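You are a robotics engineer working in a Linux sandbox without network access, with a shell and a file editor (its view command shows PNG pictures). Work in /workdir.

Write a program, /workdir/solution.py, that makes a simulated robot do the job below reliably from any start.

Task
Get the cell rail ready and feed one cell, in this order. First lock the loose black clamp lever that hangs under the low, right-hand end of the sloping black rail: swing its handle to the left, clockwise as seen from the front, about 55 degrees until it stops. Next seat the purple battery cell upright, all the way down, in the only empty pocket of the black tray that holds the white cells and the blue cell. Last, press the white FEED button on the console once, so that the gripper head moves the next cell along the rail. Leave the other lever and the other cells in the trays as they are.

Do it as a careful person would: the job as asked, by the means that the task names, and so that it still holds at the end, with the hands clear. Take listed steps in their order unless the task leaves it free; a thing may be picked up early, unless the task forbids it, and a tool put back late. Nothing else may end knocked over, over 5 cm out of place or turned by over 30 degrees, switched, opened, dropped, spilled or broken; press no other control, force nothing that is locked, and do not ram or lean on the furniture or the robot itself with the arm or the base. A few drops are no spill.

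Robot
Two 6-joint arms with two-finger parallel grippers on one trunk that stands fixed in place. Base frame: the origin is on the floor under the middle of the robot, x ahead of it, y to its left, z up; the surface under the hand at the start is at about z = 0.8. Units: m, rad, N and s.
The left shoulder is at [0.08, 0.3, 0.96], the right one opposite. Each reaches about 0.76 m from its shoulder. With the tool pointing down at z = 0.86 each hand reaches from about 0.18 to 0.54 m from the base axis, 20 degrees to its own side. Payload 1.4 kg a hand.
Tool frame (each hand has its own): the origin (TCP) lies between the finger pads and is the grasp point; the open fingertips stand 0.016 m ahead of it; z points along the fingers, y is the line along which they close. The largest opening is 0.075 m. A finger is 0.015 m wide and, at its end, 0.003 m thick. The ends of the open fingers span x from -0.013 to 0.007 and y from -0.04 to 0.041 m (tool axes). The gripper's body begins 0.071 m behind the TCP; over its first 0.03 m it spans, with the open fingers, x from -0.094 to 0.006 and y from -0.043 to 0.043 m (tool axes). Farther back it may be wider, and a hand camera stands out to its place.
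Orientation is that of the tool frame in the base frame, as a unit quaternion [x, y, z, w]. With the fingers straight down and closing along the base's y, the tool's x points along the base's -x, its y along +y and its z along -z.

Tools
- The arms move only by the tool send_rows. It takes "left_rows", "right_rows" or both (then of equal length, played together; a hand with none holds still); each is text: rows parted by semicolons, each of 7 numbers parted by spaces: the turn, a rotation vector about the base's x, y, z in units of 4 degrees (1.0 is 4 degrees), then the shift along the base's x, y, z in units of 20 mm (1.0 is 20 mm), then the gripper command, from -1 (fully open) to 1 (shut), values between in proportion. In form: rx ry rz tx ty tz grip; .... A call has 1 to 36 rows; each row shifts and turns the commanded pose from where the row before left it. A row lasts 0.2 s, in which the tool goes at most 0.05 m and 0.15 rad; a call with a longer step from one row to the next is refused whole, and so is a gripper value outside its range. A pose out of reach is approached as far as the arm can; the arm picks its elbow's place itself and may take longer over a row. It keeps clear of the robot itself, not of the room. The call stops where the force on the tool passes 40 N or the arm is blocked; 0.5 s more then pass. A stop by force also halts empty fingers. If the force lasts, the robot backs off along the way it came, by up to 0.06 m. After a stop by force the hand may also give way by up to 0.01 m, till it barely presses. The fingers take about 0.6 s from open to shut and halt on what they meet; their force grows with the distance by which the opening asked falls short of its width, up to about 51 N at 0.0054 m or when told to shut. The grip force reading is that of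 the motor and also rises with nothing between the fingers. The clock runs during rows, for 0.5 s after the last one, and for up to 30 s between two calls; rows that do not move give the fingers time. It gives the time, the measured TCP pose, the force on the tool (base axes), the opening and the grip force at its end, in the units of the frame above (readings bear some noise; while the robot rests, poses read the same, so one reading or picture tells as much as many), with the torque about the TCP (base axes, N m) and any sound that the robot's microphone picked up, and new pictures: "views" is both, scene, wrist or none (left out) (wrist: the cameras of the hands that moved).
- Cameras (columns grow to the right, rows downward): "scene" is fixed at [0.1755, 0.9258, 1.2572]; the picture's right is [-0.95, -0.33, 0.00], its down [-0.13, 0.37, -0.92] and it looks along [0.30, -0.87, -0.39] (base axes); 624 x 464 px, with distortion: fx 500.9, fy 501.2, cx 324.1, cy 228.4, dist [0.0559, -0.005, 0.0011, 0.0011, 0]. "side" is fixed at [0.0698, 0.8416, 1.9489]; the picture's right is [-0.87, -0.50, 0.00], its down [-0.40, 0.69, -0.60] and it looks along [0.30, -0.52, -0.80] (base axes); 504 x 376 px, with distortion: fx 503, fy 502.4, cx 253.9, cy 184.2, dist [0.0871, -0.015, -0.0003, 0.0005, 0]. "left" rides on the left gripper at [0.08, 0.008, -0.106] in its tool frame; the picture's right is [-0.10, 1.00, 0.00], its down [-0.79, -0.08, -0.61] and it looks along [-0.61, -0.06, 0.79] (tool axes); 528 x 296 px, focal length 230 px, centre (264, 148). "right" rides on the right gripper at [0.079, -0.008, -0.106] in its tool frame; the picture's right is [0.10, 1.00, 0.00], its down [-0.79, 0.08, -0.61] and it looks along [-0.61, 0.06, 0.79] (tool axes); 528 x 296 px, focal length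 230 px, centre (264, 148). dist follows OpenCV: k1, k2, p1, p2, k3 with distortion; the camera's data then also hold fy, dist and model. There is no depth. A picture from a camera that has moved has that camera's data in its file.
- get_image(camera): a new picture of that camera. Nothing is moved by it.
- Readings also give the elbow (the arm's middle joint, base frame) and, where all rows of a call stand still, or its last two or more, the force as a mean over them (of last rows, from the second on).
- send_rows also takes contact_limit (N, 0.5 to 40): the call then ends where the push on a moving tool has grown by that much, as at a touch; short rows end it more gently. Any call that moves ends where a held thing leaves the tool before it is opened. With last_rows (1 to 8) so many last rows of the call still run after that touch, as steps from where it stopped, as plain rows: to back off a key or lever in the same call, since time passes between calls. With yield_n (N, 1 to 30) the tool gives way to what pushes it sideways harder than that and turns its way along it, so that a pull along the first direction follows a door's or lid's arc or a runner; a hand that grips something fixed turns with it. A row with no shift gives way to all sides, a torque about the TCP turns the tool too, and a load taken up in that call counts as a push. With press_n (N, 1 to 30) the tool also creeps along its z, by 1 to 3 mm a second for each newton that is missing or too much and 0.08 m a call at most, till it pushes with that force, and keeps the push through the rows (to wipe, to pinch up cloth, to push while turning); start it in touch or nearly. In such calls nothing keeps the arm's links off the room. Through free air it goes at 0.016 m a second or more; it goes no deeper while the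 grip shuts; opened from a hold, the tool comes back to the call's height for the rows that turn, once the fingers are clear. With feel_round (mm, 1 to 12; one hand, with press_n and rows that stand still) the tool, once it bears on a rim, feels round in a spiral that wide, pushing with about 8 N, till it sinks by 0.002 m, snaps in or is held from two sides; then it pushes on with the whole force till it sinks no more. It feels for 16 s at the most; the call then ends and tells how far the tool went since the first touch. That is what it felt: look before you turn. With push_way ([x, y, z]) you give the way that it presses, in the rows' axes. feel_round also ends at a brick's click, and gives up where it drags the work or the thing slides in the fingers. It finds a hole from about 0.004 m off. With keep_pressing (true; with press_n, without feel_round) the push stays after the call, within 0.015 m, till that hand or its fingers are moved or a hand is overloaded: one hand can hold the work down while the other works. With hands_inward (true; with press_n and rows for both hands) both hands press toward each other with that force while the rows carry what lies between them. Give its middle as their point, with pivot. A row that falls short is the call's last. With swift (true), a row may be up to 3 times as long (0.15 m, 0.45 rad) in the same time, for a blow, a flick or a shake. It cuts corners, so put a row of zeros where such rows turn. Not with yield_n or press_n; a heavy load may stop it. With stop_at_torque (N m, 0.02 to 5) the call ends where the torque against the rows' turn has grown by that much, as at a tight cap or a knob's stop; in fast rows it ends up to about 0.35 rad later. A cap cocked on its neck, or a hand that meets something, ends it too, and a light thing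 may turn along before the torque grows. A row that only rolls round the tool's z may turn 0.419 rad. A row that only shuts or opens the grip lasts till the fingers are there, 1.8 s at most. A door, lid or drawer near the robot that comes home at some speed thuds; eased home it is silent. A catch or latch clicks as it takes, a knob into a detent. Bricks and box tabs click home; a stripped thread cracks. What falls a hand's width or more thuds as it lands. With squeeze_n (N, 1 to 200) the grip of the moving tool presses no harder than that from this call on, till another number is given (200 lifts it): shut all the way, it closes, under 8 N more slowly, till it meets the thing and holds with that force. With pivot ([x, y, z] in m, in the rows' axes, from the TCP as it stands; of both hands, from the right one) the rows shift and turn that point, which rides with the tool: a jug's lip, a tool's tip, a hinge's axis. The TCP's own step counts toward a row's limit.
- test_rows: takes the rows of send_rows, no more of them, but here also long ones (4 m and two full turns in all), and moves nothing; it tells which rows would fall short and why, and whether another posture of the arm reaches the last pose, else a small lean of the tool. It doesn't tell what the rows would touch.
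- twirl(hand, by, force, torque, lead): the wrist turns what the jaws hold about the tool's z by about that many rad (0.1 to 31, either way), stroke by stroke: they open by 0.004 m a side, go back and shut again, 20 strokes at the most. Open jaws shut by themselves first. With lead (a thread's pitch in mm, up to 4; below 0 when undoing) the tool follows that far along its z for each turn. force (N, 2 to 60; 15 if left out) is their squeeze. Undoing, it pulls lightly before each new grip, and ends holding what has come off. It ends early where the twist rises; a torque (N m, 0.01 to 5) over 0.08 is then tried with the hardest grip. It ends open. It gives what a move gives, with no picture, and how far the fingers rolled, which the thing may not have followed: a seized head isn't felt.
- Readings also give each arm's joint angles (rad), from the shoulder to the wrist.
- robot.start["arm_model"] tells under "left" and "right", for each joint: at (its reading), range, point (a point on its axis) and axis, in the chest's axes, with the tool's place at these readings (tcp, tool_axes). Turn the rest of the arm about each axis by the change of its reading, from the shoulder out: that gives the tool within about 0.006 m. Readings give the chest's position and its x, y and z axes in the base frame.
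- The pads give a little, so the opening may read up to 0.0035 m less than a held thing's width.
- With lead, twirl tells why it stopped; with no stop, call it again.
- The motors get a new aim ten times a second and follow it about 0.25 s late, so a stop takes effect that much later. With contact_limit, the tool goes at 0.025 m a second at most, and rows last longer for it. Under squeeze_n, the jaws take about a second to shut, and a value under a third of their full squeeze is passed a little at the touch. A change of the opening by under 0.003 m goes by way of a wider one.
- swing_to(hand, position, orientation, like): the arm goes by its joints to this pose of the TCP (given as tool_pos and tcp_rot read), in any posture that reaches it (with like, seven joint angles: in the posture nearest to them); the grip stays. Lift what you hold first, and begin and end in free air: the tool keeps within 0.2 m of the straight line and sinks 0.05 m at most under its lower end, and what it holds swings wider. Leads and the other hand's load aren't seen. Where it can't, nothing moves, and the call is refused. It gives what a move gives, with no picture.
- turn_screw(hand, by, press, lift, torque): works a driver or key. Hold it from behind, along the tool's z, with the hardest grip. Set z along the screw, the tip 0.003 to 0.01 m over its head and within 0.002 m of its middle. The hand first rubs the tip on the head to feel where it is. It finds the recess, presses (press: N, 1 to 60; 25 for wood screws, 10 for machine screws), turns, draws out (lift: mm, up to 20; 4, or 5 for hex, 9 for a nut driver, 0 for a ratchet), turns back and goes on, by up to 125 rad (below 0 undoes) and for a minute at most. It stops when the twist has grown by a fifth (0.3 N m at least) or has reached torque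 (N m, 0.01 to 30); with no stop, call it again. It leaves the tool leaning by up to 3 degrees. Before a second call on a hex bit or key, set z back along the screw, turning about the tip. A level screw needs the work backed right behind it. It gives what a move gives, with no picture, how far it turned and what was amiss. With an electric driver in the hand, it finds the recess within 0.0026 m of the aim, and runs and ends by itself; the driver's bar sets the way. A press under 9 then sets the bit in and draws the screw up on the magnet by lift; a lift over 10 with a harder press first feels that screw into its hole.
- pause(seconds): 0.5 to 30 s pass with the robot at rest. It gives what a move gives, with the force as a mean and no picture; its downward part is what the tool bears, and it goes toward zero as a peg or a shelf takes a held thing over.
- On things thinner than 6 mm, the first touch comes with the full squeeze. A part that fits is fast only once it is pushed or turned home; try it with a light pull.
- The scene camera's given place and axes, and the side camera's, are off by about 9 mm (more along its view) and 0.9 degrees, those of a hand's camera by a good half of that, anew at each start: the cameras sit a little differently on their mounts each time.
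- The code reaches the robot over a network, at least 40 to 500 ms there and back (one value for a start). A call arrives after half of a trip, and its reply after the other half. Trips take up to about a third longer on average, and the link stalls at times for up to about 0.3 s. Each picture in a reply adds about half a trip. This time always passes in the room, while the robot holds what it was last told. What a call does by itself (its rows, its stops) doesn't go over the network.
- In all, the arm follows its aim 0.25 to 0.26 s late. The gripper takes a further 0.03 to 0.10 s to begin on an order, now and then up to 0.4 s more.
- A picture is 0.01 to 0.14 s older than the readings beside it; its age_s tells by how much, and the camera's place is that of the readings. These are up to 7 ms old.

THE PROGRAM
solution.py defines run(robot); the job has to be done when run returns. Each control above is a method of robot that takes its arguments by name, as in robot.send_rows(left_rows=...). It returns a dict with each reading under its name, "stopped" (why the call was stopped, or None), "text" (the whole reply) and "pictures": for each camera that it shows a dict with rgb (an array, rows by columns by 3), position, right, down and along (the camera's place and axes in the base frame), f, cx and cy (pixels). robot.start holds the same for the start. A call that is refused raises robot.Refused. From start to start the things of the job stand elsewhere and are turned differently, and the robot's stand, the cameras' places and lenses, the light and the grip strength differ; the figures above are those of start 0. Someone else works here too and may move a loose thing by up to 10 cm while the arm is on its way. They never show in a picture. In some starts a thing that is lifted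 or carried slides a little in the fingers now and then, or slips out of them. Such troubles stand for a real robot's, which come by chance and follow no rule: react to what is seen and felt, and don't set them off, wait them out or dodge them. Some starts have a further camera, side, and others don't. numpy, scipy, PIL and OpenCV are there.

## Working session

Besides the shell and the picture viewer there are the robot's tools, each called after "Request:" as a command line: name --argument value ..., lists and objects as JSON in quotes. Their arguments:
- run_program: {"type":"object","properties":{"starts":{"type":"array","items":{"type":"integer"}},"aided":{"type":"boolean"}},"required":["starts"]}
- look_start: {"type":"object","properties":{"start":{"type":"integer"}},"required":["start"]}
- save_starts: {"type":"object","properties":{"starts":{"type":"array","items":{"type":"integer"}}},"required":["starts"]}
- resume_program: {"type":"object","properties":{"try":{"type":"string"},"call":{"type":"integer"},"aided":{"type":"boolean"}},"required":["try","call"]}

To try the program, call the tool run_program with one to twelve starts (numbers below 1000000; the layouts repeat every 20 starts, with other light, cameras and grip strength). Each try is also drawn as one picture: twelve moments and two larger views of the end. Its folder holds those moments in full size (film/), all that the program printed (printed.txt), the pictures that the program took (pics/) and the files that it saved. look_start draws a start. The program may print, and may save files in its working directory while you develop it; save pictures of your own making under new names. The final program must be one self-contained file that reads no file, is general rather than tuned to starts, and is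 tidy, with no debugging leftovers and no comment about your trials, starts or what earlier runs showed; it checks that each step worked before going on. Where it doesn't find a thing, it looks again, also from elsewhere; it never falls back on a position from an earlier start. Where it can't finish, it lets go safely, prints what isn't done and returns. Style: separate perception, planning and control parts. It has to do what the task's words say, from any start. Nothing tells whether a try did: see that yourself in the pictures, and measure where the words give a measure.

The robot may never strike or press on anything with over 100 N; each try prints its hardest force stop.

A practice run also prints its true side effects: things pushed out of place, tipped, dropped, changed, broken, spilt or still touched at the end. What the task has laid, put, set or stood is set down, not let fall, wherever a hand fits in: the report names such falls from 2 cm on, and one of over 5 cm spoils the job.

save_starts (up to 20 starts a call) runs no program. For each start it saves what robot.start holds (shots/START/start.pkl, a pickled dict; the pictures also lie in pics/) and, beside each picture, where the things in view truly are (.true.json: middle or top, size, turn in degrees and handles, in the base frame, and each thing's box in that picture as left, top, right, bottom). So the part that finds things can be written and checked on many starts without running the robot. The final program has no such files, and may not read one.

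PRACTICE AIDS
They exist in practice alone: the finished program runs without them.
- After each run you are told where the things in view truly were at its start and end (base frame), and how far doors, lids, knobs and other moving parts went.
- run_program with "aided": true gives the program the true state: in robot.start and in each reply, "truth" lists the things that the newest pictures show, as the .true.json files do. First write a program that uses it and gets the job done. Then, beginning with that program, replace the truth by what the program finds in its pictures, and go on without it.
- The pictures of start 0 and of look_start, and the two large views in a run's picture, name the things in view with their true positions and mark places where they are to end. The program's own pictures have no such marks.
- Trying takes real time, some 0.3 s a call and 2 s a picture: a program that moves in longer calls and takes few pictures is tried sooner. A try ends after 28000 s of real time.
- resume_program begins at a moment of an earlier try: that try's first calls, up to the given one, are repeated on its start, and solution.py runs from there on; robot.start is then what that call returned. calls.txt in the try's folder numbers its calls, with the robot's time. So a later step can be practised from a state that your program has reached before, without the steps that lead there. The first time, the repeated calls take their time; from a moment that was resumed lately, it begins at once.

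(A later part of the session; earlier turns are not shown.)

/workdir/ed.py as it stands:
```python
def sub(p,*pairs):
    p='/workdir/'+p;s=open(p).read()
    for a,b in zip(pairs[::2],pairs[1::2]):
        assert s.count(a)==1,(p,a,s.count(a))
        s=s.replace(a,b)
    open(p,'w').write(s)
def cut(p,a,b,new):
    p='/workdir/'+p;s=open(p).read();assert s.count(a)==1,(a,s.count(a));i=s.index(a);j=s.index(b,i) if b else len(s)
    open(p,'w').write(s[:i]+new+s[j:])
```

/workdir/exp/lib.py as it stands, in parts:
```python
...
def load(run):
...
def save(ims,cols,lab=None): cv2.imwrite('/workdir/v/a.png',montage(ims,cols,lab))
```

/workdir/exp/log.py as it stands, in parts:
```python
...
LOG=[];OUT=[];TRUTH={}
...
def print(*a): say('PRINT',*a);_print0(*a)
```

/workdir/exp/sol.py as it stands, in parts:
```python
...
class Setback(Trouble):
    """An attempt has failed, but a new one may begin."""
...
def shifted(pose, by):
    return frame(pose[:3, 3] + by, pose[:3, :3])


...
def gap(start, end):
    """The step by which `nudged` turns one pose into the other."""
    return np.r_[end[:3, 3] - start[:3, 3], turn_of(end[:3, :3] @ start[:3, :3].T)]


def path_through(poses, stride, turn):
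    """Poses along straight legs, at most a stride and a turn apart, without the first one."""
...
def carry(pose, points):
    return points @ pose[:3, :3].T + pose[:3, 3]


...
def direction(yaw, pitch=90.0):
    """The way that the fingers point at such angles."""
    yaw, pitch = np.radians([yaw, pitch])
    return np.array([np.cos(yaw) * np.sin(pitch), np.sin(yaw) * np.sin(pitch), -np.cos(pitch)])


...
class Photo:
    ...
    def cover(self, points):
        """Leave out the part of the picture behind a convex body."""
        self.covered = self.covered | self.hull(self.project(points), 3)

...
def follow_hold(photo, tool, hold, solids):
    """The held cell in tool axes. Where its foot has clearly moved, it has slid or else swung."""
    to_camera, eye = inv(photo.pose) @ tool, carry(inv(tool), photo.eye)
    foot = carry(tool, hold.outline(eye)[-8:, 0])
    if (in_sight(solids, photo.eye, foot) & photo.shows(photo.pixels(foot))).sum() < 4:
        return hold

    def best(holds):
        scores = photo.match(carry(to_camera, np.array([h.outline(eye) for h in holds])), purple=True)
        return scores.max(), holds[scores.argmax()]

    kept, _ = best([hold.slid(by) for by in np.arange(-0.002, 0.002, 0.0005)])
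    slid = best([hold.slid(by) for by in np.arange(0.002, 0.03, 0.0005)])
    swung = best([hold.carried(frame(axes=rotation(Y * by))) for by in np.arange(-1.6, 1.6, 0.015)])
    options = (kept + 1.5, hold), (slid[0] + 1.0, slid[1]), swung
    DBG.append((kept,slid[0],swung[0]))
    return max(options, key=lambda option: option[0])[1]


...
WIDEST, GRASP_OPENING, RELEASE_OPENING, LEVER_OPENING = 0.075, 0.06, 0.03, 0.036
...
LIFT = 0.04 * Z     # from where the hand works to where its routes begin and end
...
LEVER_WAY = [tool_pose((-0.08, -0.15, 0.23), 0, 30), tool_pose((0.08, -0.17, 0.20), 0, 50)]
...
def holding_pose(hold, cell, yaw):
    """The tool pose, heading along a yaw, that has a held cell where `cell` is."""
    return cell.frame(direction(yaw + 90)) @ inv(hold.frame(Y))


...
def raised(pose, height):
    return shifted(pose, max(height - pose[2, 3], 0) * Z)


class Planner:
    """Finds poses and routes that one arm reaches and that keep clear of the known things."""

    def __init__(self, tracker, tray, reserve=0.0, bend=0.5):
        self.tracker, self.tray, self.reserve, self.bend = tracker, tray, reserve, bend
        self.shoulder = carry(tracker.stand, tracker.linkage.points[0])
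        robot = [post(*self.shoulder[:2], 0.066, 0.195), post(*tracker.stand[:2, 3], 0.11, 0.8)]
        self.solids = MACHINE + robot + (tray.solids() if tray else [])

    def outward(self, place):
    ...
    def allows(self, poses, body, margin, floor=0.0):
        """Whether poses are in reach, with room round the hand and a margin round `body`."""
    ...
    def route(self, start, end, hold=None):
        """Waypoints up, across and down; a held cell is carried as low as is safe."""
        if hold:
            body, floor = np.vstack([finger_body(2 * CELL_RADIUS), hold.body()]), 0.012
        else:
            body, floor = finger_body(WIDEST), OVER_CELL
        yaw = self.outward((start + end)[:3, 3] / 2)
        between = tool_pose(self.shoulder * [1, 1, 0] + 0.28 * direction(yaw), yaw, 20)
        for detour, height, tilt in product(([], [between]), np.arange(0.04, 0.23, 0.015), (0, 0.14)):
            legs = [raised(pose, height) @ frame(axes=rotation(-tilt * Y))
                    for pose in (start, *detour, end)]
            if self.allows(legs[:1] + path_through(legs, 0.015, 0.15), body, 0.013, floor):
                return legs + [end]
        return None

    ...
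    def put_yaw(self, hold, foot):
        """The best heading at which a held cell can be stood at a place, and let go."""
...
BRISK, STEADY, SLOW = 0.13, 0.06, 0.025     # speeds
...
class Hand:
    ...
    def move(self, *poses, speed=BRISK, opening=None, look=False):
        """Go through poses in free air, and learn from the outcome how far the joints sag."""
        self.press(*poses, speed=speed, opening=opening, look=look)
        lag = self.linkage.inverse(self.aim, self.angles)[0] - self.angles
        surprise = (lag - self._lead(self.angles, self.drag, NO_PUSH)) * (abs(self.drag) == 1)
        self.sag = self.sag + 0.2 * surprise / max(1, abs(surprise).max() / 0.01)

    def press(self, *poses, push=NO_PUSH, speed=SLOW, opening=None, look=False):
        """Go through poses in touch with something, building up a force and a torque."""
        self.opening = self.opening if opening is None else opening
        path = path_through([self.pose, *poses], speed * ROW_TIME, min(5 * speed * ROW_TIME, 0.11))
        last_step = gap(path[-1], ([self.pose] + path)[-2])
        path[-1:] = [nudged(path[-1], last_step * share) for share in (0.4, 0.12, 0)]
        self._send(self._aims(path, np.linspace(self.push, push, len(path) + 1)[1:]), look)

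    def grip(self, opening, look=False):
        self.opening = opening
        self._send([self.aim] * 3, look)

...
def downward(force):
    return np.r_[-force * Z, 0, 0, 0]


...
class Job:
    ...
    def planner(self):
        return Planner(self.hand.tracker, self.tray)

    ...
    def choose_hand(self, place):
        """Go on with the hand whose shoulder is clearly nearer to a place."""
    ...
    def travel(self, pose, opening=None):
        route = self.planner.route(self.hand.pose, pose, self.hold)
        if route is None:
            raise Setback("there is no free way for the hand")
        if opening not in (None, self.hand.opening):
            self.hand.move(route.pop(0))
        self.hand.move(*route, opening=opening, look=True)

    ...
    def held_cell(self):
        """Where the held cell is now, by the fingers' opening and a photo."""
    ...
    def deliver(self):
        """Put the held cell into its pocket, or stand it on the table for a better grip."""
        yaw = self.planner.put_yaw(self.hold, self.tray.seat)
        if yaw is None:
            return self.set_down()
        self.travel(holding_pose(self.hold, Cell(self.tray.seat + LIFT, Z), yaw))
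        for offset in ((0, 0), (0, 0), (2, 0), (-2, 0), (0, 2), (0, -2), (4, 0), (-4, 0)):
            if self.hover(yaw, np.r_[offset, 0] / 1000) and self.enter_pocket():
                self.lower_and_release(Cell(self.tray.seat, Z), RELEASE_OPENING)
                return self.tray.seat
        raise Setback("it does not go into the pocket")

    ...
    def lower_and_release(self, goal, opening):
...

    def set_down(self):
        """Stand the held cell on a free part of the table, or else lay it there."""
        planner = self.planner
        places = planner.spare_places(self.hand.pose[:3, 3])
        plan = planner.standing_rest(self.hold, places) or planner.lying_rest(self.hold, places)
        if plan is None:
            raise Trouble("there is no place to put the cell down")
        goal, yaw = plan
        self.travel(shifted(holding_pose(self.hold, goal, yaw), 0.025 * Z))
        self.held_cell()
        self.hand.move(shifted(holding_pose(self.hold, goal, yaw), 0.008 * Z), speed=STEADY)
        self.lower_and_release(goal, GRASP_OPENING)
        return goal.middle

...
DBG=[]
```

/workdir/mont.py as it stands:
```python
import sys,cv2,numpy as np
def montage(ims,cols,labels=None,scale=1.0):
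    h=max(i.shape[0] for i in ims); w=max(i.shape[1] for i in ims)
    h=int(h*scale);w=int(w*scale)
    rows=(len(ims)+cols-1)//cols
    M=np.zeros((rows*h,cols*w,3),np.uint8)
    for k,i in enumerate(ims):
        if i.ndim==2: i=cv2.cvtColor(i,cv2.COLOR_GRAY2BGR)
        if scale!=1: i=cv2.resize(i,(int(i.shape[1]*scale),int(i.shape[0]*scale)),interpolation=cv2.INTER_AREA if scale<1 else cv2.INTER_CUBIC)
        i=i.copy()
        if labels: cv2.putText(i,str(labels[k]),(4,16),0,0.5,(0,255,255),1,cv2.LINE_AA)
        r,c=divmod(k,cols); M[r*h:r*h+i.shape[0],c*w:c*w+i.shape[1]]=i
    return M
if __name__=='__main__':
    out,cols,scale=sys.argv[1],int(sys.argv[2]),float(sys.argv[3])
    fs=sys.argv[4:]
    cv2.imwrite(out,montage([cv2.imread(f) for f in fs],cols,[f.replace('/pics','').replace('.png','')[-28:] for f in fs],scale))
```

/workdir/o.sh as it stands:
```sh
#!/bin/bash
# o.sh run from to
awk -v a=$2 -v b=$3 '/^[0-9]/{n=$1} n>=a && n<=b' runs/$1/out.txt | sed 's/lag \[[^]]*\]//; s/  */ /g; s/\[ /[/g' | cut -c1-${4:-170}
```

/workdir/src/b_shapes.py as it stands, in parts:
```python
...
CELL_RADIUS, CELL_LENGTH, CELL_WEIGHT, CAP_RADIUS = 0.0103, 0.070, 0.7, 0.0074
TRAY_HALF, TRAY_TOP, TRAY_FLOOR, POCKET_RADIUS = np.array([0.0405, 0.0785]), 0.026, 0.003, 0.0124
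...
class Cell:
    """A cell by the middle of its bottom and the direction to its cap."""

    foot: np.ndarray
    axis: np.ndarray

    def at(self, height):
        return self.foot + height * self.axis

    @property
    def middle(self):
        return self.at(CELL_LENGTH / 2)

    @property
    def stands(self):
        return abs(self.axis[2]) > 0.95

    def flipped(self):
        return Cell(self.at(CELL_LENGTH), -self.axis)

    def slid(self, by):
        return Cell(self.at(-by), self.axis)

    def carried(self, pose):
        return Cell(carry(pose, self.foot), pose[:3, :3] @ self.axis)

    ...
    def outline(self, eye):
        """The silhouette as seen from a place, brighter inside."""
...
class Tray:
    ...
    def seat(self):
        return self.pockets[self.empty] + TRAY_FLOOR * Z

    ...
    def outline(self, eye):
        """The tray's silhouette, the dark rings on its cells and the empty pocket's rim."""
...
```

```bash
cd /workdir && python3 - <<'E'
from ed import *
sub('src/d_things.py','    DBG.append((kept,slid[0],swung[0]))\n','')
sub('src/e_planning.py','''class Planner:
''','''def spiral(pose, radius):
    """Level poses about a millimetre apart that wind out from a pose, and back to it."""
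    pitch = 0.0016
    turns = radius / pitch * np.sqrt(np.linspace(0, 1, int(np.pi * radius ** 2 / pitch / 0.001)))
    return [shifted(pose, pitch * turn * direction(360 * turn)) for turn in turns] + [pose]


class Planner:
''',
'''            if self.allows(legs[:1] + path_through(legs, 0.015, 0.15), body, 0.013, floor):
''','''            path = [pose for pose in legs[:1] + path_through(legs, 0.015, 0.15)
                    if norm(gap(start, pose) * [1, 1, 1, 0.1, 0.1, 0.1]) > 0.002]
            if not path or self.allows(path, body, 0.013, floor):
''')
cut('src/g_job.py','        for offset in ((0, 0), (0, 0)','    def set_down','''        for radius in (0.004, 0.004, 0.006, 0.008):
            if self.hover(yaw) and self.enter_pocket(radius) and self.lower(self.tray.seat[2]):
                self.release(RELEASE_OPENING)
                return self.tray.seat
            self.hand.move(shifted(self.hand.pose, (self.depth + 0.008) * Z), speed=SLOW, look=True)
        raise Setback("it does not go into the pocket")

    @property
    def depth(self):
        """How far the held cell's foot is below the top of the tray."""
        return TRAY_TOP - self.hold.carried(self.hand.pose).foot[2]

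    def hover(self, yaw):
        """Bring the held cell upright just over the pocket, watching both; tells if it is there."""
        hand = self.hand
        for tolerance in (0.001, 0.001, 0.001, 0.0015, 0.002, 0.003):
            cell = self.held_cell()
            hand.photo.cover(carry(inv(hand.photo.pose), cell.outline(hand.photo.eye)[:, 0]))
            tray = follow_tray(hand.photo, self.tray)
            if tray is None:
                raise Setback("the tray is not where it was")
            self.tray = tray
            goal = Cell(tray.seat * [1, 1, 0] + (TRAY_TOP + 0.006) * Z, Z)
            miss = goal.foot - cell.foot
            if norm(miss[:2]) < tolerance and miss[2] > -0.005 and cell.axis[2] > 0.999:
                return True
            pose = holding_pose(self.hold, goal, yaw)
            hand.move(raised(hand.pose, pose[2, 3]), pose, speed=SLOW, look=True)
        return False

    def enter_pocket(self, radius):
        """Lower the cell into the pocket's mouth; if it lands on the rim, feel round for that."""
        hand = self.hand
        hand.press(shifted(hand.pose, (self.depth - 0.01) * Z), look=True)
        if self.depth < 0.005:
            centre = (self.tray.seat - self.hold.carried(hand.pose).foot) * [1, 1, 0]
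            poses = spiral(shifted(hand.pose, centre), radius)
            hand.press(poses[0], push=downward(2))
            hand.press(*poses, push=downward(2), look=True)
        return self.depth > 0.004

    def lower(self, height):
        """Press the held cell lightly down on a level; tells whether it got that far."""
        hand = self.hand
        hand.press(shifted(hand.pose, (height - self.hold.carried(hand.pose).lowest) * Z),
                   push=downward(2), look=True)
        return self.hold.carried(hand.pose).lowest < height + 0.005

    def release(self, opening):
        hand = self.hand
        hand.press(hand.pose)
        hand.grip(opening)
        self.hold = None
        hand.move(shifted(hand.pose, LIFT), speed=STEADY)

''')
sub('src/g_job.py','''        self.lower_and_release(goal, GRASP_OPENING)
''','''        self.lower(0)
        self.release(GRASP_OPENING)
''')
sub('src/b_shapes.py','''    @property
    def stands(self):''','''    @property
    def lowest(self):
        """The height of its lowest point."""
        return min(self.foot[2], self.at(CELL_LENGTH)[2]) - CELL_RADIUS * norm(self.axis[:2])

    @property
    def stands(self):''')
E
cat > exp/e6.py <<'E'
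# entry trials with wrong pocket places
OFF=np.zeros(3)
_ft=follow_tray
def follow_tray(photo,tray):
    t=_ft(photo,replace(tray,place=tray.place-LAST[0]));LAST[0]=OFF.copy()
    return t and replace(t,place=t.place+OFF)
LAST=[np.zeros(3)]
Job.lock_lever=lambda s:s.choose_hand(LEVER_WAY[0][:3,3])
_dl=Job.deliver
def _deliver(s):
    yaw=s.planner.put_yaw(s.hold,s.tray.seat)
    if yaw is not None:
        s.travel(holding_pose(s.hold,Cell(s.tray.seat+LIFT,Z),yaw));res=[]
        for r,a in ((3,0),(3,90),(3,180),(3,270),(4.2,45),(4.2,225),(2.2,135),(2.2,315)):
            OFF[:2]=r/1000*direction(yaw+a)[:2]
            h=s.hover(yaw);n=len(LOG);ok=s.enter_pocket(.004);res.append(f'{r}@{a}:{len(LOG)-n}c d{s.depth*1e3:.0f} tray{(s.tray.seat-OFF)[:2]*1e3}')
            s.hand.move(shifted(s.hand.pose,(s.depth+.008)*Z),speed=SLOW,look=True)
        print(*res,sep='\n') if 0 else print(' | '.join(res));OFF[:]=0
    return _dl(s)
Job.deliver=_deliver
Job.press_feed=lambda s:None
E
./build.sh solution.py exp/log.py exp/e6.py && ./build.sh exp/sol.py && cd exp && python3 t6.py | cut -c1-110
```

```text
0 lean 20 depth 17 yaw 4 q3 1.69 put 33 out 29 route [20, 48, 48] 0.1s
1 lean 20 depth 17 yaw 19 q3 1.10 put 36 out 36 route [93, 93, 48] 0.1s
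2 lean 40 depth 17 yaw 15 q3 0.97 put 30 out 30 route [79, 79, 48] 0.7s
3 lean 20 depth 17 yaw 40 q3 1.32 put 25 out 25 route [93, 93, 48] 0.1s
4 lean 20 depth 17 yaw 49 q3 1.01 put 36 out 36 route [93, 93, 48] 0.1s
5 lean 35 depth 17 yaw -1 q3 0.92 put 24 out 20 route [94, 94, 48] 0.4s
6 lean 20 depth 17 yaw 34 q3 1.78 put 30 out 30 route [93, 93, 48] 0.1s
7 lean 30 depth 17 yaw 12 q3 0.94 put 25 out 21 route [94, 94, 48] 0.4s
8 lean 20 depth 17 yaw 16 q3 1.24 put 24 out 24 route [93, 93, 48] 0.1s
9 lean 20 depth 17 yaw -16 q3 1.83 put 23 out 23 route [21, 49, 48] 0.1s
10 lean 20 depth 17 yaw 43 q3 1.65 put 28 out 28 route [93, 93, 48] 0.1s
11 lean 20 depth 17 yaw 43 q3 0.96 put 35 out 35 route [93, 93, 48] 0.1s
12 lean 60 depth 12 yaw 25 q3 2.43 put 62 out 30 route [130, 91, 48] 0.1s
13 lean 52 depth 8 yaw 33 q3 0.96 put 4 out 28 route [100, 100, 48] 1.7s
14 lean 40 depth 17 yaw 26 q3 0.97 put 30 out 30 route [93, 93, 48] 0.7s
15 lean 40 depth 17 yaw -0 q3 0.96 put 11 out 19 route [93, 93, 48] 0.4s
16 lean 35 depth 17 yaw 26 q3 0.93 put 28 out 20 route [94, 94, 48] 0.4s
17 lean 20 depth 17 yaw 59 q3 1.20 put 37 out 37 route [93, 93, 48] 0.1s
18 lean 30 depth 17 yaw -3 q3 0.86 put 33 out 21 route [94, 94, 48] 0.4s
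19 lean 20 depth 17 yaw 33 q3 1.02 put 36 out 36 route [93, 93, 48] 0.1s
```

Request:
run_program --starts '[26,27,33]' --aided true

```text
start 26: the program ran to its end; ended at 579 s after 186 calls; force stops 0; side effects: none; picture: runs/014_start26/film.png
truly, at the start (base frame, m): right black clamp lever middle [0.801, -0.383, 0.982], turned to 55.0 degrees (shut 0.0, open 55.0); purple returned cell middle [0.283, -0.15, 0.835], turned 0.0 degrees; black infeed tray pocket eight top [0.413, -0.097, 0.803], turned -90.0 degrees; white feed button middle [0.517, -0.179, 0.857], slid to -0.0 (shut 0.0, open 0.003); green cycle button middle [0.517, -0.299, 0.857], slid to -0.0 (shut 0.0, open 0.003); black reset button middle [0.517, -0.339, 0.857], slid to -0.0 (shut 0.0, open 0.003); yellow label button middle [0.517, -0.259, 0.857], slid to -0.0 (shut 0.0, open 0.003); tester contact pin middle [0.522, 0.338, 0.854], slid to -0.0 (shut 0.0, open 0.004); red tester probe middle [0.522, 0.23, 0.856], slid to 0.0 (shut 0.0, open 0.013); blue push button middle [0.517, -0.219, 0.857], slid to -0.0 (shut 0.0, open 0.003); red emergency stop middle [0.517, -0.392, 0.877], slid to 0.0 (shut 0.0, open 0.006); labelled cell middle [0.468, 0.129, 0.838], turned -27.0 degrees; red main switch middle [0.571, -0.392, 0.862], turned to 90.0 degrees (shut 0.0, open 90.0); green finished tray middle [0.411, 0.11, 0.813], turned -90.0 degrees; new cell middle [0.375, -0.097, 0.838], turned -61.0 degrees; labelled cell middle [0.43, 0.091, 0.838], turned -161.0 degrees
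truly, at the end (base frame, m): right black clamp lever middle [0.801, -0.383, 0.982], turned to 55.0 degrees (shut 0.0, open 55.0); purple returned cell middle [0.411, -0.096, 0.838], turned -9.0 degrees; black infeed tray pocket eight top [0.412, -0.097, 0.803], turned -90.0 degrees; white feed button middle [0.517, -0.179, 0.857], slid to -0.0 (shut 0.0, open 0.003); tester contact pin middle [0.522, 0.338, 0.854], slid to -0.0 (shut 0.0, open 0.004); red tester probe middle [0.522, 0.23, 0.856], slid to 0.0 (shut 0.0, open 0.013); labelled cell middle [0.468, 0.129, 0.838], turned -27.0 degrees; green finished tray middle [0.411, 0.11, 0.813], turned -90.0 degrees; labelled cell middle [0.43, 0.091, 0.838], turned -161.0 degrees; green test button middle [0.603, 0.222, 0.845], slid to -0.0 (shut 0.0, open 0.003); labelled cell middle [0.468, 0.091, 0.838], turned -136.0 degrees; green cycle button middle [0.517, -0.299, 0.857], slid to -0.0 (shut 0.0, open 0.003); black reset button middle [0.517, -0.339, 0.857], slid to -0.0 (shut 0.0, open 0.003); yellow label button middle [0.517, -0.259, 0.857], slid to -0.0 (shut 0.0, open 0.003); red emergency stop middle [0.517, -0.392, 0.877], slid to 0.0 (shut 0.0, open 0.006); blue push button middle [0.517, -0.219, 0.857], slid to -0.0 (shut 0.0, open 0.003)
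truly, parts that move: right black clamp lever turns from 0 (shut) to 55 (open) degrees: 55 at the start, 55 to 55 on the way, 55 at the end; white feed button slides from 0 (shut) to 3 (open) mm: -0 at the start, -0 to -0 on the way, -0 at the end; green cycle button slides from 0 (shut) to 3 (open) mm: -0 at the start, -0 to -0 on the way, -0 at the end; black reset button slides from 0 (shut) to 3 (open) mm: -0 at the start, -0 to -0 on the way, -0 at the end; yellow label button slides from 0 (shut) to 3 (open) mm: -0 at the start, -0 to -0 on the way, -0 at the end; tester contact pin slides from 0 (shut) to 4 (open) mm: -0 at the start, -0 to -0 on the way, -0 at the end; red tester probe slides from 0 (shut) to 13 (open) mm: 0 at the start, 0 to 0 on the way, 0 at the end; blue push button slides from 0 (shut) to 3 (open) mm: -0 at the start, -0 to -0 on the way, -0 at the end
Done: lock the clamp lever.
Starting again with the cell: the right arm cannot reach where it has to go.
Starting again with the cell: the right arm cannot reach where it has to go.
3@0:3c d1 tray[-104.2   82.4] | 3@90:3c d1 tray[-104.1   82.5] | 3@180:3c d0 tray[-104.9   82.8] | 3@270:3c d1 tray[-104.4   82.7] | 4.2@45:3c d1 tray[-104.8   82.6] | 4.2@225:3c d0 tray[-105.    82.8] | 2.2@135:3c d1 tray[-105.1   82.7] | 2.2@315:1c d9 tray[-105.    82.8]
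Done: seat the purple cell.
Done: press FEED.

start 27: the program ran to its end; ended at 186 s after 69 calls; force stops 0; side effects: none; picture: runs/014_start27/film.png
truly, at the start (base frame, m): right black clamp lever middle [0.801, -0.383, 0.982], turned to 55.0 degrees (shut 0.0, open 55.0); purple returned cell middle [0.349, -0.24, 0.835], turned 43.0 degrees; black infeed tray pocket eight top [0.595, -0.097, 0.803], turned -90.0 degrees; white feed button middle [0.517, -0.179, 0.857], slid to -0.0 (shut 0.0, open 0.003); green cycle button middle [0.517, -0.299, 0.857], slid to -0.0 (shut 0.0, open 0.003); yellow label button middle [0.517, -0.259, 0.857], slid to -0.0 (shut 0.0, open 0.003); black reset button middle [0.517, -0.339, 0.857], slid to -0.0 (shut 0.0, open 0.003); tester contact pin middle [0.522, 0.338, 0.854], slid to -0.0 (shut 0.0, open 0.004); red tester probe middle [0.522, 0.23, 0.856], slid to 0.0 (shut 0.0, open 0.013); blue push button middle [0.517, -0.219, 0.857], slid to -0.0 (shut 0.0, open 0.003); red emergency stop middle [0.517, -0.392, 0.877], slid to 0.0 (shut 0.0, open 0.006); red main switch middle [0.571, -0.392, 0.862], turned to 90.0 degrees (shut 0.0, open 90.0); orange charge button middle [0.52, 0.452, 0.845], slid to -0.0 (shut 0.0, open 0.003); green test button middle [0.603, 0.222, 0.845], slid to -0.0 (shut 0.0, open 0.003); red charger probe middle [0.518, 0.521, 0.856], slid to 0.0 (shut 0.0, open 0.013); new cell middle [0.557, -0.097, 0.838], turned -61.0 degrees
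truly, at the end (base frame, m): right black clamp lever middle [0.801, -0.383, 0.982], turned to 55.0 degrees (shut 0.0, open 55.0); purple returned cell middle [0.584, -0.101, 0.838], turned 52.0 degrees; black infeed tray pocket eight top [0.585, -0.1, 0.803], turned -94.0 degrees; white feed button middle [0.517, -0.179, 0.857], slid to -0.0 (shut 0.0, open 0.003); tester contact pin middle [0.522, 0.338, 0.854], slid to -0.0 (shut 0.0, open 0.004); red tester probe middle [0.522, 0.23, 0.856], slid to 0.0 (shut 0.0, open 0.013); orange charge button middle [0.52, 0.452, 0.845], slid to -0.0 (shut 0.0, open 0.003); green test button middle [0.603, 0.222, 0.845], slid to -0.0 (shut 0.0, open 0.003); green cycle button middle [0.517, -0.299, 0.857], slid to -0.0 (shut 0.0, open 0.003); yellow label button middle [0.517, -0.259, 0.857], slid to -0.0 (shut 0.0, open 0.003); black reset button middle [0.517, -0.339, 0.857], slid to -0.0 (shut 0.0, open 0.003); red emergency stop middle [0.517, -0.392, 0.877], slid to 0.0 (shut 0.0, open 0.006); blue push button middle [0.517, -0.219, 0.857], slid to -0.0 (shut 0.0, open 0.003); red charger probe middle [0.518, 0.521, 0.856], slid to 0.0 (shut 0.0, open 0.013); green finished tray middle [0.593, 0.11, 0.813], turned -90.0 degrees; red main switch middle [0.571, -0.392, 0.862], turned to 90.0 degrees (shut 0.0, open 90.0)
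truly, parts that move: right black clamp lever turns from 0 (shut) to 55 (open) degrees: 55 at the start, 55 to 55 on the way, 55 at the end; white feed button slides from 0 (shut) to 3 (open) mm: -0 at the start, -0 to -0 on the way, -0 at the end; green cycle button slides from 0 (shut) to 3 (open) mm: -0 at the start, -0 to -0 on the way, -0 at the end; yellow label button slides from 0 (shut) to 3 (open) mm: -0 at the start, -0 to -0 on the way, -0 at the end; black reset button slides from 0 (shut) to 3 (open) mm: -0 at the start, -0 to -0 on the way, -0 at the end; tester contact pin slides from 0 (shut) to 4 (open) mm: -0 at the start, -0 to -0 on the way, -0 at the end; red tester probe slides from 0 (shut) to 13 (open) mm: 0 at the start, 0 to 0 on the way, 0 at the end; blue push button slides from 0 (shut) to 3 (open) mm: -0 at the start, -0 to -0 on the way, -0 at the end
Done: lock the clamp lever.
3@0:3c d9 tray[78.1 82. ] | 3@90:3c d1 tray[77.2 81.8] | 3@180:1c d8 tray[77.2 81.8] | 3@270:3c d8 tray[77.1 81.9] | 4.2@45:3c d1 tray[73.8 80.3] | 4.2@225:3c d1 tray[74.  80.6] | 2.2@135:3c d8 tray[73.4 80. ] | 2.2@315:3c d7 tray[69. 79.]
Done: seat the purple cell.
Done: press FEED.

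start 33: the program ran to its end; ended at 1047 s after 386 calls; force stops 0; side effects: none; picture: runs/014_start33/film.png
truly, at the start (base frame, m): right black clamp lever middle [0.801, -0.283, 0.982], turned to 55.0 degrees (shut 0.0, open 55.0); purple returned cell middle [0.417, -0.066, 0.835], turned -25.0 degrees; white feed button middle [0.517, -0.079, 0.857], slid to -0.0 (shut 0.0, open 0.003); red emergency stop middle [0.517, -0.292, 0.877], slid to 0.0 (shut 0.0, open 0.006); red tester probe middle [0.522, 0.33, 0.856], slid to 0.0 (shut 0.0, open 0.013); black reset button middle [0.517, -0.239, 0.857], slid to -0.0 (shut 0.0, open 0.003); green cycle button middle [0.517, -0.199, 0.857], slid to -0.0 (shut 0.0, open 0.003); red main switch middle [0.571, -0.292, 0.862], turned to 90.0 degrees (shut 0.0, open 90.0); yellow label button middle [0.517, -0.159, 0.857], slid to -0.0 (shut 0.0, open 0.003); green test button middle [0.603, 0.322, 0.845], slid to -0.0 (shut 0.0, open 0.003); blue push button middle [0.517, -0.119, 0.857], slid to -0.0 (shut 0.0, open 0.003); green finished tray middle [0.627, 0.21, 0.813], turned -90.0 degrees; cleaning brush middle [0.52, -0.52, 0.817], turned -96.0 degrees; new cell middle [0.591, 0.117, 0.838], turned -110.0 degrees; labelled cell middle [0.646, 0.191, 0.838], turned -161.0 degrees; orange charge button middle [0.52, 0.552, 0.845], slid to -0.0 (shut 0.0, open 0.003)
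truly, at the end (base frame, m): right black clamp lever middle [0.801, -0.283, 0.982], turned to 55.0 degrees (shut 0.0, open 55.0); purple returned cell middle [0.564, -0.01, 0.838], turned -53.0 degrees; black infeed tray pocket eight top [0.563, -0.01, 0.803], turned -114.0 degrees; white feed button middle [0.517, -0.079, 0.857], slid to -0.0 (shut 0.0, open 0.003); red tester probe middle [0.522, 0.33, 0.856], slid to 0.0 (shut 0.0, open 0.013); green test button middle [0.603, 0.322, 0.845], slid to -0.0 (shut 0.0, open 0.003); red emergency stop middle [0.517, -0.292, 0.877], slid to 0.0 (shut 0.0, open 0.006); black reset button middle [0.517, -0.239, 0.857], slid to -0.0 (shut 0.0, open 0.003); green cycle button middle [0.517, -0.199, 0.857], slid to -0.0 (shut 0.0, open 0.003); green finished tray middle [0.627, 0.21, 0.813], turned -90.0 degrees; new cell middle [0.575, 0.109, 0.838], turned -135.0 degrees; yellow label button middle [0.517, -0.159, 0.857], slid to -0.0 (shut 0.0, open 0.003); labelled cell middle [0.646, 0.191, 0.838], turned -161.0 degrees; red main switch middle [0.571, -0.292, 0.862], turned to 90.0 degrees (shut 0.0, open 90.0); new cell middle [0.56, 0.075, 0.838], turned 70.0 degrees; orange charge button middle [0.52, 0.552, 0.845], slid to -0.0 (shut 0.0, open 0.003)
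truly, parts that move: right black clamp lever turns from 0 (shut) to 55 (open) degrees: 55 at the start, 55 to 55 on the way, 55 at the end; white feed button slides from 0 (shut) to 3 (open) mm: -0 at the start, -0 to -0 on the way, -0 at the end; red emergency stop slides from 0 (shut) to 6 (open) mm: 0 at the start, 0 to 0 on the way, 0 at the end; red tester probe slides from 0 (shut) to 13 (open) mm: 0 at the start, 0 to 0 on the way, 0 at the end; black reset button slides from 0 (shut) to 3 (open) mm: -0 at the start, -0 to -0 on the way, -0 at the end; green cycle button slides from 0 (shut) to 3 (open) mm: -0 at the start, -0 to -0 on the way, -0 at the end; red main switch turns from 0 (shut) to 90 (open) degrees: 90 at the start, 90 to 90 on the way, 90 at the end; yellow label button slides from 0 (shut) to 3 (open) mm: -0 at the start, -0 to -0 on the way, -0 at the end
Done: lock the clamp lever.
Starting again with the cell: the tray is not where it was.
Starting again with the cell: the tray is not where it was.
Starting again with the cell: the tray is not where it was.
Starting again with the cell: the tray is not where it was.
Starting again with the cell: the tray is not where it was.
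Starting again with the cell: the tray is not where it was.
Starting again with the cell: the tray is not where it was.
Starting again with the cell: the tray is not where it was.
3@0:3c d12 tray[86.1 71.5] | 3@90:3c d0 tray[82.4 70.4] | 3@180:3c d11 tray[82.9 70.3] | 3@270:3c d7 tray[73.  69.2] | 4.2@45:3c d0 tray[69.1 67.7] | 4.2@225:1c d5 tray[68.8 68. ] | 2.2@135:3c d7 tray[68.6 67.9] | 2.2@315:3c d-0 tray[68.1 68.3]
Starting again with the cell: it does not go into the pocket.
3@0:3c d12 tray[58.5 68.5] | 3@90:3c d1 tray[57.8 70.3] | 3@180:3c d7 tray[57.7 70.1] | 3@270:3c d8 tray[51.3 70.2] | 4.2@45:3c d1 tray[48.6 68.3] | 4.2@225:1c d6 tray[49.1 69.3] | 2.2@135:3c d1 tray[48.8 69.3] | 2.2@315:3c d8 tray[48.8 69.2]
Done: seat the purple cell.
Done: press FEED.
```

```bash
cd /workdir && grep -v "^   " runs/014_start26/out.txt | sed 's/  */ /g; s/\[ /[/g; s/<_deliver.*<//' | sed -n '8,50p' | cut -c1-150; grep -n -B7 -m1 "tray is not" runs/014_start33/out.txt | cut -c1-200
```

```text
7 move<pick_up<seat_cell 20.8 at [-235.5 29.8 53. ] err [0.4 0.4 -0.2] [-0.1 0.1 -0.1] lag [-2 0 4 -2 -2 -2] w 60.0 UNANCHORED
8 grip<pick_up<seat_cell 22.9 at [-235.3 29.3 52.6] err [0.5 -0.2 -0.6] [0. 0.1 0. ] lag [1 2 2 0 3 0] w 20.3 
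9 move<pick_up<seat_cell 25.0 at [-235.7 29.9 71.9] err [-0.4 0.6 -0.7] [0.1 0.2 -0.1] lag [1 -6 -4 -2 4 -2] w 20.3 
10 move<travel<_deliver 29.1 at [-106.6 82.4 96.3] err [-0.2 0.3 1.8] [0.1 -0. 0.3] lag [0 8 -1 -6 0 3] w 20.3 
11 move<hover<_deliver 31.6 at [-103.1 82.6 83. ] err [-0.1 -0.6 -0.5] [0.1 0. -0. ] lag [2 5 -7 1 3 1] w 20.3 
12 enter_pocketseat_cell 34.0 at [-100.8 83.6 77.4] err [2.3 1. 7.4] [0.2 -0.5 -0.1] lag [-1 12 15 -22 -2 -1] w 20.3 
13 enter_pocketseat_cell 35.9 at [-101.9 84.5 77.7] err [1.5 1.5 0.3] [0.2 -0.2 -0.1] lag [-1 -4 10 8 0 -3] w 20.3 
14 enter_pocketseat_cell 43.7 at [-103.2 82.7 77.6] err [0.2 -0.3 0.2] [-0.4 0. -0.1] lag [-1 11 11 -2 -5 2] w 20.3 
15 moveseat_cell 46.0 at [-103.9 82.2 87.3] err [-0.7 -0.5 -0.7] [-0.2 0.6 0.3] lag [0 -16 7 -14 3 4] w 20.3 
16 move<hover<_deliver 48.1 at [-105.2 83.4 86.6] err [1.9 -1.1 0.6] [-0.2 -0.2 -0.2] lag [0 -14 5 -7 -3 0] w 20.3 
17 move<hover<_deliver 50.3 at [-106.9 84.9 86. ] err [0.5 0.5 0. ] [-0.1 0. -0.2] lag [-1 -10 -3 -2 -1 -2] w 20.3 
PRINT Starting again with the cell: the right arm cannot reach where it has to go.
18 move<travel<set_down 55.7 at [-109.7 -50.1 78.1] err [0.1 1.7 -0.9] [1. -0.6 0. ] lag [0 11 -9 15 12 4] w 20.3 
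19 move<set_down<seat_cell 57.6 at [-109.7 -51.1 82.7] err [0.1 0.6 -1.3] [-0. 0.2 -0.2] lag [-1 -4 6 4 10 -3] w 20.3 
20 lower<set_down<seat_cell 59.4 at [-110.8 -50.3 69.1] err [-1.1 0.9 -6.9] [0.5 -0.1 -0.3] lag [2 4 -9 7 -6 -3] w 20.3 
21 release<set_down<seat_cell 61.3 at [-110.7 -51.1 67.6] err [0.1 -0.8 -1.5] [0. -0.2 -0.1] lag [2 3 -7 14 6 -1] w 20.3 
22 grip<release<set_down<seat_cell 62.9 at [-111. -51.4 67.9] err [-0.2 -1.1 -1.2] [-0.2 -0.1 -0.1] lag [1 1 -6 10 4 -3] w 60.1 
23 move<release<set_down 65.2 at [-110.7 -51.5 107.3] err [0.3 -0.1 -0.6] [-0.1 0.1 0.1] lag [0 -9 1 2 -1 1] w 60.1 
24 move<travel<look_at 70.1 at [-87.3 58.1 192.1] err [0.9 -1.7 0.7] [-0.3 0.1 -0.2] lag [0 3 8 -4 -3 -3] w 60.1 
25 move<travel<look_at 74.5 at [-188.1 -60.1 266.4] err [-2.9 0.5 0.8] [-0.1 -0. -0. ] lag [-1 3 -5 -3 -4 -3] w 60.1 
26 move<travel<look_at 78.1 at [-125.2 -56.3 102.1] err [-0.6 0.1 0. ] [0.1 -0.3 0.1] lag [0 15 -9 5 0 0] w 60.1 
27 move<travel<look_at 82.6 at [-86.9 -121.2 95.8] err [-1.9 0.6 -0.4] [-0.3 0.2 0.2] lag [-3 6 -1 1 -1 -3] w 60.1 
28 move<travel<look_at 89.2 at [-60.4 40.8 89.1] err [2.1 -2.1 1. ] [0.1 -0.4 -0.3] lag [0 17 -11 8 0 2] w 60.1 
29 move<travel<pick_up 96.3 at [-111.6 -55.9 57.6] err [-2.3 2.9 -0.7] [-0. -0. 0.3] lag [-4 6 -2 1 -2 -3] w 60.1 
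30 move<pick_up<seat_cell 98.8 at [-111.2 -58.2 18.4] err [-0.3 0.5 0.2] [-0.1 -0. 0.2] lag [-1 7 -1 0 0 1] w 60.1 
31 grip<pick_up<seat_cell 100.9 at [-111.5 -58.4 17.4] err [-0.5 0.3 -0.8] [-0.1 0. 0. ] lag [-3 6 -3 2 -3 -2] w 20.3 
32 move<pick_up<seat_cell 103.0 at [-111.9 -58.9 36.3] err [-0.4 -0.5 -1.1] [-0.2 0.3 0. ] lag [0 -13 1 -2 2 0] w 20.3 
33 move<travel<set_down 111.7 at [-109.4 -51.4 41.1] err [0.6 -0.9 -0.6] [-0.5 -0.2 0.4] lag [-2 3 -4 2 -10 0] w 20.3 
34 move<set_down<seat_cell 113.8 at [-109.5 -50.6 24.4] err [0.5 -0. -0.3] [-0.2 -0. 0.1] lag [-1 2 0 0 -6 1] w 20.3 
35 lower<set_down<seat_cell 115.6 at [-108.5 -50.6 17.1] err [1. -0. 0.3] [0.1 0.2 -0.4] lag [-2 9 7 -3 6 -5] w 20.3 
36 release<set_down<seat_cell 117.5 at [-108.4 -50.5 17.5] err [0.1 0.1 0.4] [0.2 0. -0.2] lag [1 4 -2 -1 0 -2] w 20.3 
37 grip<release<set_down<seat_cell 119.3 at [-108.3 -50.6 17.3] err [0.2 -0. 0.2] [0.2 0. -0.2] lag [1 3 -1 0 0 -1] w 60.1 
38 move<release<set_down 121.6 at [-108.1 -50.7 55.7] err [0.2 -0.1 -1.7] [0.2 0.5 0. ] lag [2 -16 7 -5 3 2] w 60.1 
39 move<travel<look_at 127.7 at [-88.1 59.6 191.4] err [0.1 -0.3 0. ] [-0.1 0. 0. ] lag [2 4 4 -2 3 3] w 60.1 
40 move<travel<look_at 131.7 at [-143. -49.6 200.9] err [-2.3 1.8 -0.4] [-0.2 0.2 0. ] lag [-5 0 -9 1 -5 -7] w 60.1 
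41 move<travel<look_at 134.6 at [-123. -45.5 101.4] err [1. 3. -0.7] [0. -0. 0.2] lag [-7 0 7 0 -1 -7] w 60.1 
42 move<travel<look_at 138.6 at [-69.7 -120.3 96.5] err [-1. 0.6 0.3] [-0.2 0. -0.3] lag [-3 7 1 0 -3 -6] w 60.1 
43 move<travel<look_at 144.9 at [-63.6 25.9 94.7] err [1.2 -0.8 -1.5] [0.1 -0. -0.3] lag [-2 8 -8 9 -2 -4] w 60.1 
44 move<travel<pick_up 149.9 at [-108.1 -70.5 55. ] err [-0.3 1.3 -1.8] [-0.9 0. 0.6] lag [-4 9 -1 -1 -11 -2] w 60.1 
45 move<pick_up<seat_cell 152.4 at [-109.7 -73.2 18.2] err [-0.3 -1.2 2.3] [-0.2 -0.2 -0.1] lag [3 12 -1 -2 -2 2] w 60.1 
46 move<pick_up<seat_cell 154.4 at [-109.4 -73. 17.9] err [-0.1 -1.4 1.5] [0.2 0.5 -0.2] lag [1 4 8 -17 0 0] w 60.1 
47 grip<pick_up<seat_cell 156.5 at [-109.2 -72.8 18. ] err [0.1 -1.1 1.7] [0.4 0.6 -0.1] lag [1 2 12 -20 3 4] w 20.3 
48 move<pick_up<seat_cell 158.6 at [-108.3 -73. 36.8] err [0.9 -0.2 -1.2] [-0.1 -0.2 -0. ] lag [-1 -11 -1 9 -8 -1] w 20.3 
74-   follow_hold [45.9 -0.  39.3] lean 51.9 foot [103.7  78.7  32.3] true-err [ 0.5 -0.5  0.3] tilt 0 vs 0.4 
75-   follow_tray [104.6  78.4   3. ] -2.4 18/21
76-33 move<hover<_deliver 86.2 at [101.   74.5  91.7] err [-1.1 -0.7 -0.7] [-0.1  0.3 -0.2] lag [  0   6  -4 -14   0  -4] w 20.1   
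77-   follow_hold [45.9 -0.  39.3] lean 51.9 foot [103.4  74.6  31.3] true-err [ 0.5 -0.3  0.3] tilt 1 vs 0.3 
78-   marks [ -3.  -0.   0.   2.  -1. -12.  -0.   0.]
79-   find_tray None 10/28 13/22 15/20 12/29 11/21 12/22
80-   follow_tray None 10/28 13/22 15/20 12/29 11/21 12/22
81:PRINT Starting again with the cell: the tray is not where it was.
```

```bash
cd /workdir && grep "enter_p" runs/014_start27/out.txt | sed 's/  */ /g; s/\[ /[/g' | cut -c1-150 | head -16
```

```text
14 enter_pocket<_deliver<seat_cell 38.0 at [80.5 83.1 76.3] err [1.8 0.4 8.9] [0.1 -0.4 0. ] lag [0 9 21 -28 -1 1] w 20.2 
15 enter_pocket<_deliver<seat_cell 39.6 at [79.4 82.5 77. ] err [1.3 0.3 0.7] [0.2 -0.2 0. ] lag [1 -3 9 13 2 1] w 20.2 
16 enter_pocket<_deliver<seat_cell 47.2 at [75.6 81.5 68.4] err [-2.6 -0.7 -7.9] [-0.4 0.7 0.2] lag [1 12 -6 16 0 4] w 20.2 
20 enter_pocket<_deliver<seat_cell 55.4 at [78.7 85.5 76.5] err [4.4 2.1 9. ] [0.6 -1.3 -0. ] lag [1 10 12 -6 3 1] w 20.2 
21 enter_pocket<_deliver<seat_cell 57.2 at [74.7 83.6 76.9] err [2.2 0.8 0.4] [0.2 -0.6 -0.1] lag [0 -2 4 23 -2 -2] w 20.2 
22 enter_pocket<_deliver<seat_cell 64.9 at [73.6 83.5 76.8] err [1. 0.6 0.4] [0.1 -0.4 0.1] lag [3 21 1 24 -2 1] w 20.2 
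26 enter_pocket<_deliver<seat_cell 72.6 at [74.7 81. 68.9] err [2.5 0.8 1.5] [0.3 -0.8 -0. ] lag [0 8 -6 5 0 0] w 20.2 
29 enter_pocket<_deliver<seat_cell 78.8 at [80.9 80.4 76.3] err [4.8 1.7 8.9] [0.5 -1.5 0. ] lag [-1 16 2 5 0 1] w 20.2 
30 enter_pocket<_deliver<seat_cell 80.5 at [78.3 78.9 77.3] err [3.4 1.3 1. ] [0.4 -1. 0.2] lag [1 2 -4 36 3 3] w 20.2 
31 enter_pocket<_deliver<seat_cell 88.2 at [72.1 78.7 69.1] err [-2.9 1. -7.2] [0.2 0.7 0.4] lag [0 14 -8 22 9 1] w 20.2 
36 enter_pocket<_deliver<seat_cell 98.2 at [78. 85. 76.4] err [4.5 1.8 8.9] [0.5 -1.3 0. ] lag [1 8 14 -6 1 -1] w 20.2 
37 enter_pocket<_deliver<seat_cell 99.9 at [75.3 84. 77.3] err [3.2 1.2 0.9] [0.3 -0.9 -0.1] lag [0 0 1 31 -1 -1] w 20.2 
38 enter_pocket<_deliver<seat_cell 107.6 at [72. 82.7 76.6] err [-0. -0. 0.3] [-0.1 -0.4 -0.1] lag [1 27 -10 27 -7 0] w 20.2 
43 enter_pocket<_deliver<seat_cell 117.1 at [74.9 77.7 76.5] err [5.2 2. 9.1] [0.7 -1.6 -0.2] lag [0 14 4 4 0 -1] w 20.2 
44 enter_pocket<_deliver<seat_cell 118.9 at [72.7 77.1 77.5] err [3.5 2. 1. ] [0.4 -0.9 0.1] lag [-1 -3 6 29 2 -1] w 20.2 
45 enter_pocket<_deliver<seat_cell 126.5 at [67.6 74. 76.6] err [-1.5 -1.1 0.1] [-0.1 0.4 0. ] lag [1 20 8 4 2 0] w 20.2 
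```

```bash
cd /workdir && ./o.sh 014_start33 24 33 170 | grep -v follow_hold; ./o.sh 014_start26 16 17; cd exp; python3 -c "
from lib import *
ims=[];lab=[]
for run,idx in (('014_start33',(29,31,33)),('014_start26',(17,))):
    P=load(run)
    for i in idx:
        ims.append(cv2.resize((255*(P[i].rgb[...,::-1]/255.)**.8).astype(np.uint8),None,fx=1.7,fy=1.7,interpolation=cv2.INTER_CUBIC));lab.append(f'{run[4:]} {i}')
save(ims,2,lab)
"
```

```text
24 enter_pocket<_deliver<seat_cell 70.2 at [101.2 81.6 86.5] err [0.3 0.9 -0. ] [0. -0.1 -0. ] w 20.1 
25 move<_deliver<seat_cell 72.0 at [99.9 81. 90.8] err [-1.4 -0.6 -3.5] [-0.4 0.7 0.2] w 20.1 
 follow_tray [104.7 78.7 3. ] -2.1 20/25
26 move<hover<_deliver 73.7 at [97.8 78.1 90.7] err [-1.3 -0.2 -1.7] [-0.2 0.4 0.1] w 20.1 
 follow_tray [104.6 78.5 3. ] -2.2 19/23
27 move<hover<_deliver 75.4 at [101.5 77.9 95.2] err [2.5 -0.2 2.8] [0.2 -0.4 -0. ] w 20.1 
 follow_tray [104.6 78.5 3. ] -2.3 18/21
28 move<hover<_deliver 77.0 at [101.2 77.8 94.3] err [2.2 -0.3 2. ] [0.2 -0.4 -0.1] w 20.1 
 follow_tray [104.9 78.6 3. ] -2.3 19/21
29 move<hover<_deliver 78.8 at [99. 76.7 91.5] err [-0.2 -1.5 -0.8] [-0.2 0.3 -0. ] w 20.1 
 follow_tray [104.1 78.6 3. ] -2.6 10/13
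30 enter_pocket<_deliver<seat_cell 80.9 at [101.6 78.3 80.9] err [2.6 1.5 4.5] [0.5 -0.7 -0.2] w 20.1 
31 move<_deliver<seat_cell 82.8 at [101.3 78. 91. ] err [-0.4 -0.3 -3.4] [-0.1 0.3 -0.2] w 20.1 
 follow_tray [104.5 78.6 3. ] -2.3 18/22
32 move<hover<_deliver 84.5 at [100.8 78.2 92.6] err [-1.3 2.8 0.3] [0.3 -0.3 0. ] w 20.1 
 follow_tray [104.6 78.4 3. ] -2.4 18/21
33 move<hover<_deliver 86.2 at [101. 74.5 91.7] err [-1.1 -0.7 -0.7] [-0.1 0.3 -0.2] w 20.1 
 marks [-3. -0. 0. 2. -1. -12. -0. 0.]
 find_tray None 10/28 13/22 15/20 12/29 11/21 12/22
 follow_tray None 10/28 13/22 15/20 12/29 11/21 12/22
PRINT Starting again with the cell: the tray is not where it was.
16 move<hover<_deliver 48.1 at [-105.2 83.4 86.6] err [1.9 -1.1 0.6] [-0.2 -0.2 -0.2] w 20.3 
 follow_hold [16.7 0. 51.4] lean 19.9 foot [-103.5 84. 32.6] true-err [1.4 1.2 -2.4] tilt 0 vs 0.3 
 follow_tray [-104.3 82.7 3. ] 0.2 64/107
17 move<hover<_deliver 50.3 at [-106.9 84.9 86. ] err [0.5 0.5 0. ] [-0.1 0. -0.2] w 20.3 
 follow_hold [-36.6 0. 39.7] lean -40.8 foot [-65.2 108.7 61.2] true-err [14.3 8.6 9.3] tilt 0 vs 60.7 
 follow_tray [-104.2 82.6 3. ] 0.2 57/120
PRINT Starting again with the cell: the right arm cannot reach where it has to go.
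Still running in the background as job /tmp/bash_jobs.1000/4e5a82dcebdb (pid 4418).
```

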